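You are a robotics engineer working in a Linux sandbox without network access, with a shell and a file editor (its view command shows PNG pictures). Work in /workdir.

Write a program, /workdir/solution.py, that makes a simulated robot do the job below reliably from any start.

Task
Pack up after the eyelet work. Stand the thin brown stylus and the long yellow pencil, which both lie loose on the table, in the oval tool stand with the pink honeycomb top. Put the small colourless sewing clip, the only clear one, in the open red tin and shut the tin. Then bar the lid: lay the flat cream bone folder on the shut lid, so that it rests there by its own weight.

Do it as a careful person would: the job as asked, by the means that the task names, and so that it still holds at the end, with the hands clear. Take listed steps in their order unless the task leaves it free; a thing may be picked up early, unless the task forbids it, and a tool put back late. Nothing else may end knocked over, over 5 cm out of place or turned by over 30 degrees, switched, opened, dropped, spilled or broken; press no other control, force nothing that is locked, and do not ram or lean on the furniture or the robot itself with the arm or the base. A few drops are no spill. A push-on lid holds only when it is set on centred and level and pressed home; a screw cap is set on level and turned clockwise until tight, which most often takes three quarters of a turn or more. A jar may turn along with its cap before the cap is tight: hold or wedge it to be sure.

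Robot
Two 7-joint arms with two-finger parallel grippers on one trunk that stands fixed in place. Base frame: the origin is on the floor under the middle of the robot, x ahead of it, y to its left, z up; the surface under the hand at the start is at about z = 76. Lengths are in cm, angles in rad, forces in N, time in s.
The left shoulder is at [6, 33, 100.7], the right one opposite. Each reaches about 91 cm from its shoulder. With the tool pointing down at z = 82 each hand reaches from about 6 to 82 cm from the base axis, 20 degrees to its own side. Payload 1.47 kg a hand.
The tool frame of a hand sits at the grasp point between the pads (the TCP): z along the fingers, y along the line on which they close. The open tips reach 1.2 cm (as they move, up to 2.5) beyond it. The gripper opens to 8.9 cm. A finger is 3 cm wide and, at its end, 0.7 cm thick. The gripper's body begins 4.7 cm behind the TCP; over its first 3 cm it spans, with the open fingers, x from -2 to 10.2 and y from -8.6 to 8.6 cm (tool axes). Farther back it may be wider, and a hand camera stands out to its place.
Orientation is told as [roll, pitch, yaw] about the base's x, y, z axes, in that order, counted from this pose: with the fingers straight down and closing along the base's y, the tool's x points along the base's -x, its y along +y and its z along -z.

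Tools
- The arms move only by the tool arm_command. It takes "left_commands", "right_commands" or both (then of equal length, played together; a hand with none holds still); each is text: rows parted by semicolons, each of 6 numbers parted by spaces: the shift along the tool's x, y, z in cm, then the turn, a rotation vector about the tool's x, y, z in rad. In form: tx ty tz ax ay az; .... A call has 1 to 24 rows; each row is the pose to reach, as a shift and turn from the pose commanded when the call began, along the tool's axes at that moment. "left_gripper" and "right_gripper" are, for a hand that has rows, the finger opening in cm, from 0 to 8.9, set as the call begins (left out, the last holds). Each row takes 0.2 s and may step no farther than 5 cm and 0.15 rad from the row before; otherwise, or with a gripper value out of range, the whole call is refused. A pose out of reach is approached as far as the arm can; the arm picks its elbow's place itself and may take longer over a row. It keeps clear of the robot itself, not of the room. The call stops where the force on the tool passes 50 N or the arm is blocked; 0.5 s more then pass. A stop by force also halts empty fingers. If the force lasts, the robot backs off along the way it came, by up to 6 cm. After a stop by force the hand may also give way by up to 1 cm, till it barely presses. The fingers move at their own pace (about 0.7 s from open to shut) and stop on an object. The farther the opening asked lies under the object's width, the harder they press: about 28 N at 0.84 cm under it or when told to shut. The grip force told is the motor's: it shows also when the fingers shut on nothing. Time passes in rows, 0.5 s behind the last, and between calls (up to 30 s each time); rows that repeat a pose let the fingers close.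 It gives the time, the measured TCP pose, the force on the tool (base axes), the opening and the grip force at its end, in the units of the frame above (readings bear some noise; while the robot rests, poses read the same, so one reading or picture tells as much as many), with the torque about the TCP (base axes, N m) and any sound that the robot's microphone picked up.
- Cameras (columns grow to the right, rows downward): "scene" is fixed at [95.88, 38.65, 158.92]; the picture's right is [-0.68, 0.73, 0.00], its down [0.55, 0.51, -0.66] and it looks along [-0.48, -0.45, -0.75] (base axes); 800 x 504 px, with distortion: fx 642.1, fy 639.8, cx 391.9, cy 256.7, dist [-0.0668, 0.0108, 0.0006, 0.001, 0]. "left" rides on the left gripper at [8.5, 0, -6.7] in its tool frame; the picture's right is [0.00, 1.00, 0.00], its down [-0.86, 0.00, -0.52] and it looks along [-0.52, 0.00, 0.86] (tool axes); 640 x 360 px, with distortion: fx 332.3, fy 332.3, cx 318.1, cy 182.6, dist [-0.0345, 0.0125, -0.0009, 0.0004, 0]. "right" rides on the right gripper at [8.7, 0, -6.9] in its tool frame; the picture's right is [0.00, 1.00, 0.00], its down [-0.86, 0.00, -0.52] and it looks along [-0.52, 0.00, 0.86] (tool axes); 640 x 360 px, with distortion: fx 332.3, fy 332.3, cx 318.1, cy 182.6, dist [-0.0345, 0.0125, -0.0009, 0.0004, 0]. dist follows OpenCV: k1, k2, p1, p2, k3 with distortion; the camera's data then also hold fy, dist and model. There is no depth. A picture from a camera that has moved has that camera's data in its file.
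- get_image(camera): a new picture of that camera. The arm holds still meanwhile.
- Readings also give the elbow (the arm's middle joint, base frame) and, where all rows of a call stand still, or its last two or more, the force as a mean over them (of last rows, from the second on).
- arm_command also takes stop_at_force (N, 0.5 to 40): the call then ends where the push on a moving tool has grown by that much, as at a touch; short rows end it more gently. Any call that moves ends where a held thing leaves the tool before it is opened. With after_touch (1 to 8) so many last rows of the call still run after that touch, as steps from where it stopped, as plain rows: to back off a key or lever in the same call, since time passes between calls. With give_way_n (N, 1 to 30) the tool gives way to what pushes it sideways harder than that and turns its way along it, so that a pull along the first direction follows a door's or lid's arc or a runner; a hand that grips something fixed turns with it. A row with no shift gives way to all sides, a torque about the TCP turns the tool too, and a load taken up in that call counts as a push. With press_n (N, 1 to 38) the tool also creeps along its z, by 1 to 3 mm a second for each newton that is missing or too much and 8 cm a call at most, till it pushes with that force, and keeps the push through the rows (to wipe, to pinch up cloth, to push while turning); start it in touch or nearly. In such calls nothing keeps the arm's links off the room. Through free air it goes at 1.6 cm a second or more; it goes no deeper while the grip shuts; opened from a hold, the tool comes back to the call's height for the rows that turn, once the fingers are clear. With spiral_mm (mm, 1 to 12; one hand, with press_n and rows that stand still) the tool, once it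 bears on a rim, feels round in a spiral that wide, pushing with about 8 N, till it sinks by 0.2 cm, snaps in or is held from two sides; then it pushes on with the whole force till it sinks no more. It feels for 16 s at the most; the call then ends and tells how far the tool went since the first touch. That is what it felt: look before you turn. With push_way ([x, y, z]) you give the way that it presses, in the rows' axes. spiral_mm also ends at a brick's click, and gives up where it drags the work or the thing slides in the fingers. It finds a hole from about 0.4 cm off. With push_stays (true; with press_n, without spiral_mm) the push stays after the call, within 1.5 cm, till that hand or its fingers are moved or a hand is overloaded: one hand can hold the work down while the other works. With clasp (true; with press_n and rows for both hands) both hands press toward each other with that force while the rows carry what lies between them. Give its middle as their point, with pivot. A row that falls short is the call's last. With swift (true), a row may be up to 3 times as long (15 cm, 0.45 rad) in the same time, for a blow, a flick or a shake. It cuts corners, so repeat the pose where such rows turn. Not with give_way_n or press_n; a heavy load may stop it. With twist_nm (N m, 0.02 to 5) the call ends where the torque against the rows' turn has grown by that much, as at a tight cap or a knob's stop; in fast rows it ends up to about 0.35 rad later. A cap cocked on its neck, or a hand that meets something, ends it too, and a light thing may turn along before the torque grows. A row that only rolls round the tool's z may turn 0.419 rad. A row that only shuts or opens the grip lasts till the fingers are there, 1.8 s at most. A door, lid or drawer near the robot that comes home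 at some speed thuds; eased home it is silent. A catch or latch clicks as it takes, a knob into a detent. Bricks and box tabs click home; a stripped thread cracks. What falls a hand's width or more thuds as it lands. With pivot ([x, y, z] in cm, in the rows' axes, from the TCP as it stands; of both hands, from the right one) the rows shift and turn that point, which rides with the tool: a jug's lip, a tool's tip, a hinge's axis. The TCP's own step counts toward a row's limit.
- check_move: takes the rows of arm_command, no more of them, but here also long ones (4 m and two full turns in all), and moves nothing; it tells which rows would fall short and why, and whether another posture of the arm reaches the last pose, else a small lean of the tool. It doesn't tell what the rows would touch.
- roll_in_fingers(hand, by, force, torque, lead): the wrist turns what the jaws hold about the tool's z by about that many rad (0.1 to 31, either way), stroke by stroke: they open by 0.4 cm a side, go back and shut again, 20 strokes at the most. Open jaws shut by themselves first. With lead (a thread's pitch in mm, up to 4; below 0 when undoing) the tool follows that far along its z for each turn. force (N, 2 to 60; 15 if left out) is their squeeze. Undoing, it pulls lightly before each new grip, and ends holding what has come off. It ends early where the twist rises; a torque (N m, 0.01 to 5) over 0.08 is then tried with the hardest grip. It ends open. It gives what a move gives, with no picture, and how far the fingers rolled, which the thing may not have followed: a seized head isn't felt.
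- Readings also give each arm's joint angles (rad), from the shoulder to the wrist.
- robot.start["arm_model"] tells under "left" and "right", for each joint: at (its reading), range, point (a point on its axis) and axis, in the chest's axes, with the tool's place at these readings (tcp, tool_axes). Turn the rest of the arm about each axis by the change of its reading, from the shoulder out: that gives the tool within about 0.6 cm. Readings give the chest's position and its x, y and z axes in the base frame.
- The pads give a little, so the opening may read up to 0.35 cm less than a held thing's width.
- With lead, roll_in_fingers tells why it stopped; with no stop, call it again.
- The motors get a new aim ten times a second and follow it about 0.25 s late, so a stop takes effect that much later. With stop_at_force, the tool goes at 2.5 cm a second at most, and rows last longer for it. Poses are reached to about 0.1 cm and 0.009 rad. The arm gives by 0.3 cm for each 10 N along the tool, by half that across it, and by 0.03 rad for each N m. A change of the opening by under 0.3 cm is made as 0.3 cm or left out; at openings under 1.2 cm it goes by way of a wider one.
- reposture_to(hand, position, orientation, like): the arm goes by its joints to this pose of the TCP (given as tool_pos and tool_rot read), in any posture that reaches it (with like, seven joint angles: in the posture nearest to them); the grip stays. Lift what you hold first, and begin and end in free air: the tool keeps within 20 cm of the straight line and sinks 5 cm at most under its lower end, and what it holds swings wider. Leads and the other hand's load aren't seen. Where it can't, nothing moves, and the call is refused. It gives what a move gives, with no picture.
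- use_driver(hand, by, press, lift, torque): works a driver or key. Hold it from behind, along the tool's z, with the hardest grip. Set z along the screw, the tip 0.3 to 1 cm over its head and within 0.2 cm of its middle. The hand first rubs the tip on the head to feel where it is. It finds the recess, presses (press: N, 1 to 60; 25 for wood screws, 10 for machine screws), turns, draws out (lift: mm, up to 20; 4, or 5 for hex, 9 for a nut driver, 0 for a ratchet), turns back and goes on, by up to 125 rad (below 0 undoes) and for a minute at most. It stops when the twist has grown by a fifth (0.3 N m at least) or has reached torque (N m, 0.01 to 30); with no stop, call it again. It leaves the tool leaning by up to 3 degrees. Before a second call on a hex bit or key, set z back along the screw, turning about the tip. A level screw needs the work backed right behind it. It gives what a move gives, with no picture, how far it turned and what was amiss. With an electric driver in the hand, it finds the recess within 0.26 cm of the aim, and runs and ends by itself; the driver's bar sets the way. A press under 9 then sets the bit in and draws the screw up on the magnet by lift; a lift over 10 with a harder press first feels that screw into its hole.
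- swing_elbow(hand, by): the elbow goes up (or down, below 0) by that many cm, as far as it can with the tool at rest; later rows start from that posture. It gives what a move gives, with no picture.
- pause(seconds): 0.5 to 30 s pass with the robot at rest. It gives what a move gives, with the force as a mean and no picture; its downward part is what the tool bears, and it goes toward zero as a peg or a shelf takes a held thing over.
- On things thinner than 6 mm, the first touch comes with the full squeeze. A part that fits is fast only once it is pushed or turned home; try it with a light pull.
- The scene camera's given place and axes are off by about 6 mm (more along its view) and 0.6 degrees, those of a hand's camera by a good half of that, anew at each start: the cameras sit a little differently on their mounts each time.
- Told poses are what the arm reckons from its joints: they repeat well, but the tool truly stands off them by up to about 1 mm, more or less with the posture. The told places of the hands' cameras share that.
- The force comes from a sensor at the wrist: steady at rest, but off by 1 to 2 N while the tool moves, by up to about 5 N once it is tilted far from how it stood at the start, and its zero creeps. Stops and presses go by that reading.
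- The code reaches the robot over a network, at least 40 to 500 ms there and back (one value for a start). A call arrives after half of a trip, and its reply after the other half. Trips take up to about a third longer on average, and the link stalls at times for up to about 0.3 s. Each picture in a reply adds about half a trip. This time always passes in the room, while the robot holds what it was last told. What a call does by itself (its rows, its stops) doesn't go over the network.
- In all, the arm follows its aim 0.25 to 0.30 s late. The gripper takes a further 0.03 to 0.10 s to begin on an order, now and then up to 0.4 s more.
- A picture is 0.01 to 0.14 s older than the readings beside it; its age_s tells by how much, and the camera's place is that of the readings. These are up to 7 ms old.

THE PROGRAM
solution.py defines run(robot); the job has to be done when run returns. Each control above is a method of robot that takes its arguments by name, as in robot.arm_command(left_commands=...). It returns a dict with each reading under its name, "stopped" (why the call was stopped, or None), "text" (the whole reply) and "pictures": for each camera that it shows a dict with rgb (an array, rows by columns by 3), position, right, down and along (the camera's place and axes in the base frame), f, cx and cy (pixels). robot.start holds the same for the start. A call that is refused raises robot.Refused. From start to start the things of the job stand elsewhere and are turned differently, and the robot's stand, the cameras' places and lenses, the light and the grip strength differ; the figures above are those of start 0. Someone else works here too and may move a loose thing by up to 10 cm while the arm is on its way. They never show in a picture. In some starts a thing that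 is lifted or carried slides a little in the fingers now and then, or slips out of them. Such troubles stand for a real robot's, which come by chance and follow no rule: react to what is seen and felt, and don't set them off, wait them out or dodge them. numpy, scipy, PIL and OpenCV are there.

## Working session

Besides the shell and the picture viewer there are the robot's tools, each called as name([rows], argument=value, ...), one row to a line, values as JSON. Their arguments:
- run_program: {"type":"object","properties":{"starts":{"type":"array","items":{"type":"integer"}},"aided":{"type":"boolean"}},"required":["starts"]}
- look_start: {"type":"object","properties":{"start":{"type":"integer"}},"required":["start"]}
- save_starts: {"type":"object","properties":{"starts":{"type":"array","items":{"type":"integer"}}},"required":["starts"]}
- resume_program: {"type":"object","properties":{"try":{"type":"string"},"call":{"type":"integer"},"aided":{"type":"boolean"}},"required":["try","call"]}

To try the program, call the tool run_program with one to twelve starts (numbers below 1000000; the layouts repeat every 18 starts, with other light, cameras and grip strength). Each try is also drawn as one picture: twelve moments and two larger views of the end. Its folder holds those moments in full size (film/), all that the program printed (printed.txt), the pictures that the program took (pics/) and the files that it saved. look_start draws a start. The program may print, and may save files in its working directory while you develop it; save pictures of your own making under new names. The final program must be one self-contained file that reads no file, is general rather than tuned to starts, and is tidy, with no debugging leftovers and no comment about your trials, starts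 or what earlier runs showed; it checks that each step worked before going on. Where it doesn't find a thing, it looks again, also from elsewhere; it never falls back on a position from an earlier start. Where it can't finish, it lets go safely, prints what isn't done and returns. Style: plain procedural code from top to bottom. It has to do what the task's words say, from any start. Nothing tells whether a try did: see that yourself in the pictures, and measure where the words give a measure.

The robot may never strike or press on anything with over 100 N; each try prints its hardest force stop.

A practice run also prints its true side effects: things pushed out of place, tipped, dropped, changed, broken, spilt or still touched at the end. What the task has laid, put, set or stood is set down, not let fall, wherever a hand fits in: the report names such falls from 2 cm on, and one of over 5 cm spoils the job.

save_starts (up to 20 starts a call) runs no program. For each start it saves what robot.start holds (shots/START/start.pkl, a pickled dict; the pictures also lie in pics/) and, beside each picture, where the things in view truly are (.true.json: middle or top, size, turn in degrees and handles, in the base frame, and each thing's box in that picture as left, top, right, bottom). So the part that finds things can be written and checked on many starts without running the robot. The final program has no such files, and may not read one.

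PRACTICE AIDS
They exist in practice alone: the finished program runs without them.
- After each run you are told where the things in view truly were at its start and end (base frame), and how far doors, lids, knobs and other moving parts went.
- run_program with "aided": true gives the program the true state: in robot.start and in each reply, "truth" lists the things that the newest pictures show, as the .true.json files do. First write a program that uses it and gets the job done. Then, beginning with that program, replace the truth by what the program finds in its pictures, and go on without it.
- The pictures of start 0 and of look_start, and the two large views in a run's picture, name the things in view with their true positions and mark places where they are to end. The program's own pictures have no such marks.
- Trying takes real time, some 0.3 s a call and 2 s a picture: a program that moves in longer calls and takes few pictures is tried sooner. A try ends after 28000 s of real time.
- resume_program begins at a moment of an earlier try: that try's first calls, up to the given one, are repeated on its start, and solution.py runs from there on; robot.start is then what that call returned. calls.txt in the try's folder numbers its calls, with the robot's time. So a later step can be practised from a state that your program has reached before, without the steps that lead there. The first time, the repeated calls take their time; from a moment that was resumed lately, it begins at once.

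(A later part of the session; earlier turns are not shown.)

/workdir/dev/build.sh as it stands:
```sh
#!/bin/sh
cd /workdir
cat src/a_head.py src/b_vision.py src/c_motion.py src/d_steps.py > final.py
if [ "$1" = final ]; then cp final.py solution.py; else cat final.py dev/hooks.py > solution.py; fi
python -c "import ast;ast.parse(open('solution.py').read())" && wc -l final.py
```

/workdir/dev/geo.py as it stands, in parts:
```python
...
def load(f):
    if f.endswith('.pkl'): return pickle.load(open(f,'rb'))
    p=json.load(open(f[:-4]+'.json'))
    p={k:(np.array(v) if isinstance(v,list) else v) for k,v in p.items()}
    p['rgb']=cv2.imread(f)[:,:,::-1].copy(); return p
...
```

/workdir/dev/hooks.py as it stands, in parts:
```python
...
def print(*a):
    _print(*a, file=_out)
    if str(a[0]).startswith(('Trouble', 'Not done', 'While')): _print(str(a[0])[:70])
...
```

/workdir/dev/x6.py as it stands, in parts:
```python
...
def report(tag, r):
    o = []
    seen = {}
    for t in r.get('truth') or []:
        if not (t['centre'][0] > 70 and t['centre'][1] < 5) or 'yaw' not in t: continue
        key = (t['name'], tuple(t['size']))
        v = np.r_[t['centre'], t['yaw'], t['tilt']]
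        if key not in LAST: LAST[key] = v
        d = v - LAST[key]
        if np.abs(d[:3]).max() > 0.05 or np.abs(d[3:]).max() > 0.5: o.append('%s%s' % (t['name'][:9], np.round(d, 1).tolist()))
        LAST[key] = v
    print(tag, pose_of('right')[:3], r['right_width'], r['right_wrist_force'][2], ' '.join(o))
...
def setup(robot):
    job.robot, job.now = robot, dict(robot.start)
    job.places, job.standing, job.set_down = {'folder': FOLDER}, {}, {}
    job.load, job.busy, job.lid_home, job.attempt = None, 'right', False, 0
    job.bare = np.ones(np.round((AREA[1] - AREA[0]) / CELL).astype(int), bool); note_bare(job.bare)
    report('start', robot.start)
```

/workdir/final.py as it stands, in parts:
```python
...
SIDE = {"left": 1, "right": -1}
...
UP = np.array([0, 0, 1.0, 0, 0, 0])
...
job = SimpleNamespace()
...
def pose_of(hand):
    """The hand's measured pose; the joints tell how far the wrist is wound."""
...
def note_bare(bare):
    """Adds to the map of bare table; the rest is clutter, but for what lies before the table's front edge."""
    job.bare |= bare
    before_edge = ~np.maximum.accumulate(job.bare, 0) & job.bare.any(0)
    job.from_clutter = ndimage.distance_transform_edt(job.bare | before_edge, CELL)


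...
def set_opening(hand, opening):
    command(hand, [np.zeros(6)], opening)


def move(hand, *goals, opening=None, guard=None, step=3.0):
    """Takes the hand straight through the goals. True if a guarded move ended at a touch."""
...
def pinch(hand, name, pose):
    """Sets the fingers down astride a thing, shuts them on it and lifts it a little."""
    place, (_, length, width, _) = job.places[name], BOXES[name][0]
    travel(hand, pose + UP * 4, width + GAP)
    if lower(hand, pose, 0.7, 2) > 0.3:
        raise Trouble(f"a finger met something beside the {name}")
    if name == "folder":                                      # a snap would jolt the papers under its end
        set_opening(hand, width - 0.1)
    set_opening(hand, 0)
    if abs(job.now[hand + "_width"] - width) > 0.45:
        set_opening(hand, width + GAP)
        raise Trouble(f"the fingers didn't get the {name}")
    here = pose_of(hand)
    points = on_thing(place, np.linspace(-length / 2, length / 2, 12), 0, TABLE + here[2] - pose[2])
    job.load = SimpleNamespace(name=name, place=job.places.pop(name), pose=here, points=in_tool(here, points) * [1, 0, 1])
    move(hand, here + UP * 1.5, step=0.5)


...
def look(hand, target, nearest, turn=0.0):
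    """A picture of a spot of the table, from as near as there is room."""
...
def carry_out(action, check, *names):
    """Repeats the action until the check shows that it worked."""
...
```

resume_program(try="016_start10", call=42, aided=true)

```text
start 10: the program ran to its end; ended at 101 s after 4 calls; force stops 0; side effects: bone folder is still touched; picture: runs/018_start10/film.png
truly, at the start (base frame, cm): pencil middle [47.5, -16.7, 76.4], turned -90.0 degrees; tool stand middle [65.0, -3.0, 77.7], turned -90.0 degrees; embossing stylus middle [46.0, 4.1, 76.3], turned -90.0 degrees; sewing clip middle [61.0, 27.0, 76.3], turned -90.0 degrees; eyelet tin middle [60.0, 15.0, 76.5], turned -90.0 degrees; tin lid middle [60.0, 20.4, 80.4], turned to 115.0 degrees (shut 0.0, open 115.0); bone folder middle [83.6, -11.1, 76.5], turned -174.0 degrees; eyelet middle [60.3, 12.8, 76.3], turned -53.0 degrees; eyelet middle [60.7, 13.9, 76.3], turned -53.0 degrees; eyelet middle [58.8, 15.0, 76.3], turned -53.0 degrees; eyelet middle [60.9, 16.1, 76.3], turned -53.0 degrees; eyelet middle [60.0, 17.2, 76.3], turned -53.0 degrees; clip jaw middle [61.0, 26.8, 76.6], turned to -0.0 degrees (shut 0.0, open 32.0); pear card middle [82.5, -16.8, 77.6], turned 23.0 degrees
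truly, at the end (base frame, cm): pencil middle [47.5, -16.7, 76.4], turned -90.0 degrees; tool stand middle [65.0, -3.0, 77.7], turned -90.0 degrees; embossing stylus middle [46.0, 4.1, 76.3], turned -90.0 degrees; eyelet tin middle [60.0, 15.0, 76.5], turned -90.0 degrees; tin lid middle [60.0, 20.4, 80.4], turned to 115.0 degrees (shut 0.0, open 115.0); bone folder middle [83.6, -11.1, 78.1], turned -174.0 degrees; pear card middle [82.1, -16.1, 76.5], turned 19.0 degrees; offcut card middle [82.9, -22.1, 76.0], turned 19.0 degrees; punch pliers middle [91.3, -19.9, 77.7], turned 22.0 degrees; offcut card middle [92.8, -7.9, 76.8], turned 157.0 degrees; offcut card middle [93.0, -8.2, 76.8], turned 156.0 degrees; luggage tag middle [92.5, -17.8, 76.3], turned 178.0 degrees; luggage tag middle [93.5, -18.5, 76.7], turned 159.0 degrees; luggage tag middle [91.9, -22.3, 76.4], turned -179.0 degrees; luggage tag middle [94.8, -18.2, 76.5], turned 176.0 degrees; glue bottle middle [85.1, 6.4, 78.2], turned 146.0 degrees
truly, parts that move: tin lid turns from 0 (shut) to 115 (open) degrees: 115 at the start, 115 to 115 on the way, 115 at the end; clip jaw turns from 0 (shut) to 32 (open) degrees: -0 at the start, -0 to -0 on the way, -0 at the end; pliers handle turns from 0 (shut) to 8 (open) degrees: -0 at the start, -0 to -0 on the way, -0 at the end
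start [ 79.87 -11.43  79.08] 3.17 0.2 
1 1.75 [ 79.87 -11.44  79.12] 1.85 0.5 bone fold[0.0, 0.0, 0.2, 0.0, 4.0] pear card[-0.1, 0.1, -0.1, 0.0, -1.0] punch pli[0.0, 0.0, 0.1, 0.0, 0.0] offcut ca[0.1, -0.1, 0.4, 1.0, 1.0] offcut ca[0.1, -0.1, 0.3, 1.0, 1.0] luggage t[0.0, 0.0, 0.0, 0.0, -1.0] offcut ca[0.1, 0.1, 0.3, -1.0, 2.0] luggage t[0.0, 0.0, 0.1, 0.0, -1.0] luggage t[0.0, 0.0, 0.1, 0.0, 2.0] luggage t[0.0, 0.0, 0.1, 0.0, -1.0]
1 0 [ 79.86 -11.44  79.12] 1.85 0.2 pear card[-0.1, 0.2, 0.0, 1.0, -1.0] punch pli[0.0, -0.1, 0.0, 0.0, 0.0] offcut ca[0.0, -0.1, 0.0, 0.0, 1.0] offcut ca[0.0, -0.1, 0.1, 0.0, 1.0] offcut ca[0.0, -0.1, -0.1, 0.0, 1.0] luggage t[0.0, 0.0, 0.0, 0.0, 1.0] luggage t[0.0, -0.1, 0.0, 0.0, 0.0]
4 None [ 79.84 -11.41  80.56] 1.85 -0.8 bone fold[0.0, 0.0, 1.4, 0.0, 0.0] pear card[-0.2, 0.3, -0.7, -2.0, -11.0] offcut ca[0.0, -0.3, 0.2, 1.0, 1.0] offcut ca[0.0, -0.3, 0.1, 1.0, 1.0] luggage t[0.0, -0.1, 0.0, 0.0, 1.0] offcut ca[0.1, -0.3, 0.1, 1.0, 1.0] luggage t[0.0, -0.1, 0.0, 0.0, 0.0] luggage t[0.0, -0.1, 0.0, 0.0, 1.0]
1 0 [ 79.86 -11.4   80.58] 1.85 -0.8 pear card[0.0, 0.0, -0.3, -2.0, -5.0] punch pli[0.0, -0.1, 0.1, 0.0, 1.0] offcut ca[0.0, -0.2, -0.1, 1.0, 0.0] offcut ca[0.0, -0.2, -0.1, 1.0, 0.0] luggage t[0.0, 0.0, 0.0, 0.0, -1.0] offcut ca[0.0, -0.2, 0.0, 1.0, 0.0] luggage t[0.0, 0.0, 0.1, 0.0, 0.0] luggage t[0.0, -0.1, 0.1, 0.0, 0.0] luggage t[0.0, 0.0, 0.1, 0.0, -1.0]
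```

```bash
cd /workdir; sed -i 's/if np.abs(d\[:3\]).max() > 0.05 or np.abs(d\[3:\]).max() > 0.5:/if np.abs(d[:3]).max() > 0.15 or np.abs(d[3:]).max() > 1.5 or (t["name"][:4] in ("bone", "pear") and np.abs(d).max() > 0.05):/' dev/x6.py; cat > dev/x6b.py <<'E'
FOLDER = np.array([83.52, -11.07, 3.24])
def run(robot):
    setup(robot)
    for w in (2.45, 2.12, 1.8, 0): set_opening('right', w)
    move('right', pose_of('right') + UP * 1.5, step=0.5)
    set_opening('right', 0)
E
cat final.py dev/x6.py dev/x6b.py > solution.py; python - <<'E'
import json,glob
o=set()
for f in glob.glob('/workdir/shots/*/pics/*scene*.true.json'):
    d=json.load(open(f)); d=d if isinstance(d,list) else d.get('things',d)
    for t in d:
        if t['name']=='eyelet tin': o.add((int(f.split('/')[3]),round(t['centre'][0]-55),round(t['centre'][1]-10)))
print(sorted(o))
E
```

```text
[(0, 0, 0), (1, -10, 5), (2, -5, 5), (3, -10, -10), (4, -5, 10), (5, 0, 10), (6, -5, 0), (7, -5, -5), (8, -10, 0), (9, -10, 5), (10, 5, 5), (11, -5, 0), (12, 5, -10), (13, 5, -10), (14, -10, -10), (15, 0, -10), (16, -5, 0), (17, -10, -10)]
```

resume_program(try="016_start10", call=42, aided=true)

```text
start 10: the program ran to its end; ended at 104 s after 6 calls; force stops 0; side effects: bone folder is still touched; picture: runs/019_start10/film.png
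truly, at the start (base frame, cm): pencil middle [47.5, -16.7, 76.4], turned -90.0 degrees; tool stand middle [65.0, -3.0, 77.7], turned -90.0 degrees; embossing stylus middle [46.0, 4.1, 76.3], turned -90.0 degrees; sewing clip middle [61.0, 27.0, 76.3], turned -90.0 degrees; eyelet tin middle [60.0, 15.0, 76.5], turned -90.0 degrees; tin lid middle [60.0, 20.4, 80.4], turned to 115.0 degrees (shut 0.0, open 115.0); bone folder middle [83.6, -11.1, 76.5], turned -174.0 degrees; eyelet middle [60.3, 12.8, 76.3], turned -53.0 degrees; eyelet middle [60.7, 13.9, 76.3], turned -53.0 degrees; eyelet middle [58.8, 15.0, 76.3], turned -53.0 degrees; eyelet middle [60.9, 16.1, 76.3], turned -53.0 degrees; eyelet middle [60.0, 17.2, 76.3], turned -53.0 degrees; clip jaw middle [61.0, 26.8, 76.6], turned to -0.0 degrees (shut 0.0, open 32.0); pear card middle [82.5, -16.8, 77.6], turned 23.0 degrees
truly, at the end (base frame, cm): pencil middle [47.5, -16.7, 76.4], turned -90.0 degrees; tool stand middle [65.0, -3.0, 77.7], turned -90.0 degrees; embossing stylus middle [46.0, 4.1, 76.3], turned -90.0 degrees; eyelet tin middle [60.0, 15.0, 76.5], turned -90.0 degrees; tin lid middle [60.0, 20.4, 80.4], turned to 115.0 degrees (shut 0.0, open 115.0); bone folder middle [83.6, -11.1, 77.9], turned -174.0 degrees; pear card middle [82.5, -16.6, 77.5], turned 22.0 degrees; offcut card middle [82.9, -22.1, 76.0], turned 19.0 degrees; punch pliers middle [91.3, -19.7, 77.5], turned 22.0 degrees; offcut card middle [92.7, -7.2, 76.4], turned 154.0 degrees; offcut card middle [92.9, -7.5, 76.4], turned 153.0 degrees; luggage tag middle [92.5, -17.7, 76.3], turned 178.0 degrees; luggage tag middle [93.6, -18.4, 76.4], turned 159.0 degrees; luggage tag middle [91.9, -22.1, 76.3], turned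 -179.0 degrees; glue bottle middle [85.1, 6.4, 78.2], turned 146.0 degrees; pliers handle middle [91.6, -24.1, 77.5], turned to -0.0 degrees (shut 0.0, open 8.0)
truly, parts that move: tin lid turns from 0 (shut) to 115 (open) degrees: 115 at the start, 115 to 115 on the way, 115 at the end; clip jaw turns from 0 (shut) to 32 (open) degrees: -0 at the start, -0 to -0 on the way, -0 at the end; pliers handle turns from 0 (shut) to 8 (open) degrees: -0 at the start, -0 to -0 on the way, -0 at the end
start [ 79.87 -11.43  79.08] 3.17 0.2 
1 2.45 [ 79.87 -11.45  79.11] 2.49 0.6 
1 2.12 [ 79.86 -11.44  79.11] 2.09 0.1 pear card[0.0, 0.1, -0.1, 0.0, -1.0]
1 1.8 [ 79.86 -11.44  79.13] 1.85 0.0 
1 0 [ 79.86 -11.44  79.13] 1.85 -0.1 
4 None [ 79.84 -11.45  80.54] 1.85 -0.7 bone fold[0.0, 0.0, 1.4, 0.0, 0.0]
1 0 [ 79.85 -11.45  80.54] 1.85 -0.6
```

```bash
cd /workdir; python - <<'E'
p='src/c_motion.py'; s=open(p).read()
s=s.replace('''    if name == "folder":                                      # a snap would jolt the papers under its end
        set_opening(hand, width - 0.1)
    set_opening(hand, 0)
''','''    if name == "folder":                                      # a snap would jolt the papers under its end
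        for gap in (0.6, 0.27, -0.05):
            set_opening(hand, width + gap)
    set_opening(hand, 0)
''')
open(p,'w').write(s)
E
dev/build.sh; grep " 246.4 s" runs/015_start21/calls.txt; sed -n 196,199p runs/015_start17/log.txt | cut -c1-100; awk '$2>228 && $2<236' runs/015_start17/calls.txt
cat > dev/x7.py <<'E'

import glob
def restore(robot, pkl, busy):
    d = _pk.load(open(pkl, 'rb'))
    job.robot, job.now = robot, dict(robot.start)
    job.places, job.standing, job.set_down = dict(d['places']), dict(d['standing']), {}
    job.load, job.busy, job.lid_home, job.attempt = None, busy, False, 0
    job.shots, job.offset, job.table_colour = {hand: [0] * 8 for hand in SIDE}, {}, {}
    for f in sorted(glob.glob(pkl.rsplit('/', 1)[0] + '/p[0-9][0-9]_*.pkl')):
        if f > pkl: break
        e = _pk.load(open(f, 'rb')); job.offset[e['hand']] = e['offset']; job.table_colour[e['hand']] = e['colour']
    job.bare = d['bare'].copy(); note_bare(job.bare)
E
cat > dev/x7b.py <<'E'
def run(robot):
    restore(robot, '/workdir/runs/015_start21/p20_clip_in_tin-find-look.pkl', 'right')
    print('clip', carry_out(put_clip, clip_in_tin))
E
cat final.py dev/hooks.py dev/x7.py dev/x7b.py > solution.py
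```

```text
1194 final.py
116 246.4 s arm_command
     lower 0.0
   232.3 put_clip/pinch/set_opening r 1 [45.84 12.4  78.71  1.61 -0.01  0.15] w 0.0 F [0.2, 0.2, -0.
   233.4 put_clip/pinch/set_opening r 1 [45.84 12.4  78.71  1.61 -0.01  0.15] w 2.28 F [0.1, 0.1, -0
Trouble: the fingers didn't get the clip
113 229.3 s arm_command
114 231.1 s arm_command
115 232.3 s arm_command
116 233.4 s arm_command
117 235.1 s arm_command
```

resume_program(try="015_start21", call=116, aided=true)

```text
start 21: the program ran to its end; ended at 341 s after 46 calls; force stops 0; side effects: none; picture: runs/020_start21/film.png
truly, at the start (base frame, cm): pencil middle [32.5, -31.8, 76.4], turned -90.0 degrees; tool stand middle [50.0, -18.0, 77.7], turned -90.0 degrees; embossing stylus middle [31.0, -10.9, 76.3], turned -90.0 degrees; sewing clip middle [46.0, 12.0, 76.3], turned -90.0 degrees; eyelet tin middle [45.0, 0.0, 76.5], turned -90.0 degrees; tin lid middle [45.0, 5.4, 80.4], turned to 115.0 degrees (shut 0.0, open 115.0); bone folder middle [68.6, -26.1, 76.5], turned -174.0 degrees; clip jaw middle [46.0, 11.8, 76.6], turned to -0.0 degrees (shut 0.0, open 32.0); eyelet middle [45.0, 2.2, 76.3], turned -53.0 degrees; eyelet middle [45.9, 1.1, 76.3], turned -53.0 degrees; eyelet middle [43.8, 0.0, 76.3], turned -53.0 degrees; eyelet middle [45.7, -1.1, 76.3], turned -53.0 degrees; eyelet middle [45.3, -2.2, 76.3], turned -53.0 degrees; plain gift tag middle [58.3, 26.5, 76.0], turned 121.0 degrees; tag end middle [60.6, 27.9, 76.0], turned to 0.0 degrees (shut 0.0, open 80.0); pear card middle [67.5, -31.8, 77.6], turned 23.0 degrees
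truly, at the end (base frame, cm): pencil middle [50.1, -20.9, 83.9], turned 138.0 degrees; tool stand middle [50.0, -18.0, 77.7], turned -90.0 degrees; embossing stylus middle [49.2, -15.1, 82.8], turned 166.0 degrees; sewing clip middle [43.2, -1.6, 76.4], turned -60.0 degrees; eyelet tin middle [45.0, 0.0, 76.5], turned -90.0 degrees; tin lid middle [45.0, 5.4, 80.4], turned to 115.0 degrees (shut 0.0, open 115.0); bone folder middle [68.6, -26.1, 76.5], turned -174.0 degrees; clip jaw middle [43.3, -1.7, 76.7], turned to -0.0 degrees (shut 0.0, open 32.0); eyelet middle [43.8, 0.0, 76.3], turned -53.0 degrees; eyelet middle [45.0, 2.2, 76.3], turned -53.0 degrees; eyelet middle [45.9, 1.1, 76.3], turned -53.0 degrees; eyelet middle [45.7, -1.1, 76.3], turned -53.0 degrees; eyelet middle [45.3, -2.2, 76.3], turned -53.0 degrees; clip jaw middle [66.9, -4.8, 76.8], turned to 2.0 degrees (shut 0.0, open 32.0); glue bottle middle [70.1, -8.6, 78.2], turned 146.0 degrees; booklet middle [71.4, -5.7, 76.3], turned -78.0 degrees
truly, parts that move: tin lid turns from 0 (shut) to 115 (open) degrees: 115 at the start, 115 to 115 on the way, 115 at the end; clip jaw turns from 0 (shut) to 32 (open) degrees: -0 at the start, -0 to 2 on the way, -0 at the end; tag end turns from 0 (shut) to 80 (open) degrees: 0 at the start, 0 to 0 on the way, 0 at the end; tag end turns from 0 (shut) to 80 (open) degrees: 0 at the start, 0 to 0 on the way, 0 at the end; tag end turns from 0 (shut) to 80 (open) degrees: 0 at the start, 0 to 0 on the way, 0 at the end; clip jaw turns from 0 (shut) to 32 (open) degrees: 2 at the start, 2 to 2 on the way, 2 at the end; booklet cover turns from 0 (shut) to 178 (open) degrees: -0 at the start, -0 to -0 on the way, -0 at the end; clip jaw turns from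 0 (shut) to 32 (open) degrees: 2.1 at the start, 2.1 to 2.1 on the way, 2.1 at the end
```

```bash
cd /workdir; grep -v "travel/move\|match\|fit_rim" runs/020_start21/log.txt | sed 's/np.float64//g; s/3.141592653589793/pi/; s/put_clip\///' | cut -c1-170; sed -i 's/015_start21/015_start17/' dev/x7b.py; cat final.py dev/hooks.py dev/x7.py dev/x7b.py > solution.py
```

```text
  PIC p01_put_clip-find-look offset [-0.55 -0.26 -0.14] real 409
     recognise ('open tin', array([44.81, -0.22,  1.57]), ([45.0, 0.0, 76.5], -90.0, 0))
     free_spot [-1.68  1.6   0.52]
  PIC p02_put_clip-find-look offset [-0.55 -0.26 -0.14] real 423
     recognise ('clip', array([49.7 ,  7.  ,  1.49]), ([49.8, 7.0, 76.3], -93.0, 0))
  PIC p03_put_clip-find-look offset [-0.55 -0.26 -0.14] real 429
     recognise ('clip', array([49.7 ,  6.92,  1.52]), ([49.8, 7.0, 76.3], -93.0, 0))
     plan ('left', (0, pi, 0), array([43.21, -1.9 ,  2.09]))
   282.1 draw_out_clip/lower/move l 1 [52.14 14.31 79.77 -1.89 -0.25 -0.76] w 2.97 F [0.6, 0.3, -0.7]   
   284.2 draw_out_clip/lower/move l 7 [52.13 14.33 78.82 -1.88 -0.25 -0.77] w 2.97 F [0.6, 0.3, -0.2] stopped in row  
     lower -0.01
   288.1 draw_out_clip/move l 16 [49.86  7.64 78.92 -1.89 -0.25 -0.76] w 2.97 F [0.6, 0.1, -0.6]   
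   289.2 draw_out_clip/set_opening l 1 [49.87  7.66 78.95 -1.89 -0.25 -0.76] w 0.97 F [0.5, 0.2, -0.3]   
  MOVED sewing clip [49.7, 7.2, 76.4] -109.0 -> [51.9, 13.8, 76.4] -109.0 2
   293.0 draw_out_clip/move l 15 [52.11 14.29 78.94 -1.89 -0.25 -0.77] w 0.97 F [0.4, 0.0, -0.2]   
   294.1 draw_out_clip/set_opening l 1 [52.1  14.29 78.94 -1.89 -0.25 -0.77] w 2.97 F [0.4, 0.0, -0.5]   
  PIC p04_put_clip-find-look offset [ 0.07  0.42 -0.07] real 490
     recognise ('clip', array([51.88, 13.79,  1.27]), ([51.9, 13.8, 76.3], -109.0, 0))
     plan ('left', (0, pi, 0.15), array([43.21, -1.9 ,  2.09]))
   314.9 pinch/lower/move l 2 [51.77 13.5  79.7  -1.87 -0.05 -0.14] w 2.29 F [0.1, 0.3, 0.0]   
   316.8 pinch/lower/move l 7 [51.78 13.49 78.73 -1.87 -0.05 -0.14] w 2.29 F [0.1, 0.2, 0.6] stopped in row  
     lower 0.01
   318.0 pinch/set_opening l 1 [51.78 13.49 78.74 -1.87 -0.05 -0.14] w 0.99 F [0.2, 0.2, 0.2]   
   319.5 pinch/move l 4 [51.78 13.49 80.25 -1.87 -0.05 -0.14] w 0.99 F [0.1, 0.3, -0.2]   ([51.9, 13.9, 77.8], -108.0, 0)
  PIC p05_put_clip-follow offset [ 0.07  0.42 -0.07] real 523
   334.0 lower/move l 1 [43.36 -2.04 80.77 -1.06  0.08 -0.13] w 0.99 F [0.3, 0.3, -0.1]   ([43.2, -1.7, 78.3], -61.0, 1)
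   335.6 lower/move l 4 [43.41 -1.93 79.81 -1.06  0.08 -0.13] w 0.99 F [0.2, 0.3, -0.3]   ([43.3, -1.6, 77.4], -61.0, 1)
     lower -0.01
  MOVED sewing clip [43.3, -1.6, 77.4] -61.0 -> [43.2, -1.6, 76.4] -60.0 0
   336.7 let_go/set_opening l 1 [43.43 -1.95 79.82 -1.06  0.07 -0.13] w 1.61 F [0.3, 0.2, -0.1]   
  PIC p06_clip_in_tin-find-look offset [ 0.07  0.42 -0.07] real 553
     recognise ('open tin', array([44.9 , -0.05,  1.56]), ([45.0, 0.0, 76.5], -90.0, 0))
     clip_at_tin ((array([-1.6 ,  1.6 ,  0.52]), np.True_), ([43.2, -1.6, 76.4], -60.0, 0))
clip True
```

resume_program(try="015_start17", call=116, aided=true)

```text
start 17: the program ran to its end; ended at 311 s after 43 calls; force stops 0; side effects: none; picture: runs/021_start17/film.png
truly, at the start (base frame, cm): pencil middle [32.5, -31.8, 76.4], turned -90.0 degrees; tool stand middle [50.0, -18.0, 77.7], turned -90.0 degrees; embossing stylus middle [31.0, -10.9, 76.3], turned -90.0 degrees; sewing clip middle [46.0, 12.0, 76.3], turned -90.0 degrees; eyelet tin middle [45.0, 0.0, 76.5], turned -90.0 degrees; tin lid middle [45.0, 5.4, 80.4], turned to 115.0 degrees (shut 0.0, open 115.0); bone folder middle [68.6, -26.1, 76.5], turned -174.0 degrees; clip jaw middle [46.0, 11.8, 76.6], turned to -0.0 degrees (shut 0.0, open 32.0); eyelet middle [45.0, 2.2, 76.3], turned -53.0 degrees; eyelet middle [43.8, 0.0, 76.3], turned -53.0 degrees; eyelet middle [45.9, 1.1, 76.3], turned -53.0 degrees; eyelet middle [45.7, -1.1, 76.3], turned -53.0 degrees; eyelet middle [45.3, -2.2, 76.3], turned -53.0 degrees; plain gift tag middle [58.3, 26.5, 76.0], turned 121.0 degrees; pear card middle [67.5, -31.8, 77.6], turned 23.0 degrees; tag end middle [60.6, 27.9, 76.0], turned to 0.0 degrees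 (shut 0.0, open 80.0)
truly, at the end (base frame, cm): pencil middle [50.0, -20.9, 83.9], turned 138.0 degrees; tool stand middle [50.0, -18.0, 77.7], turned -90.0 degrees; embossing stylus middle [49.3, -15.2, 82.9], turned -170.0 degrees; sewing clip middle [43.4, -1.7, 76.4], turned -60.0 degrees; eyelet tin middle [45.0, 0.0, 76.5], turned -90.0 degrees; tin lid middle [45.0, 5.4, 80.4], turned to 115.0 degrees (shut 0.0, open 115.0); bone folder middle [68.6, -26.1, 76.5], turned -174.0 degrees; clip jaw middle [43.5, -1.9, 76.7], turned to -0.0 degrees (shut 0.0, open 32.0); eyelet middle [43.8, 0.0, 76.3], turned -53.0 degrees; eyelet middle [45.0, 2.2, 76.3], turned -53.0 degrees; eyelet middle [45.9, 1.1, 76.3], turned -53.0 degrees; eyelet middle [45.7, -1.1, 76.3], turned -53.0 degrees; eyelet middle [45.3, -2.2, 76.3], turned -53.0 degrees; clip jaw middle [66.9, -4.8, 76.8], turned to 2.0 degrees (shut 0.0, open 32.0); sewing clip middle [66.7, -4.8, 76.5], turned 4.0 degrees; glue bottle middle [70.1, -8.6, 78.2], turned 146.0 degrees
truly, parts that move: tin lid turns from 0 (shut) to 115 (open) degrees: 115 at the start, 115 to 115 on the way, 115 at the end; clip jaw turns from 0 (shut) to 32 (open) degrees: -0 at the start, -0 to 2 on the way, -0 at the end; tag end turns from 0 (shut) to 80 (open) degrees: 0 at the start, 0 to 0 on the way, 0 at the end; tag end turns from 0 (shut) to 80 (open) degrees: 0 at the start, 0 to 0 on the way, 0 at the end; tag end turns from 0 (shut) to 80 (open) degrees: 0 at the start, 0 to 0 on the way, 0 at the end; clip jaw turns from 0 (shut) to 32 (open) degrees: 2 at the start, 2 to 2 on the way, 2 at the end; booklet cover turns from 0 (shut) to 178 (open) degrees: -0 at the start, -0 to -0 on the way, -0 at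 the end; clip jaw turns from 0 (shut) to 32 (open) degrees: 2.1 at the start, 2.1 to 2.1 on the way, 2.1 at the end
```

```bash
cd /workdir; grep -c draw_out runs/021_start17/log.txt; dev/build.sh
```

```text
10
1194 final.py
```

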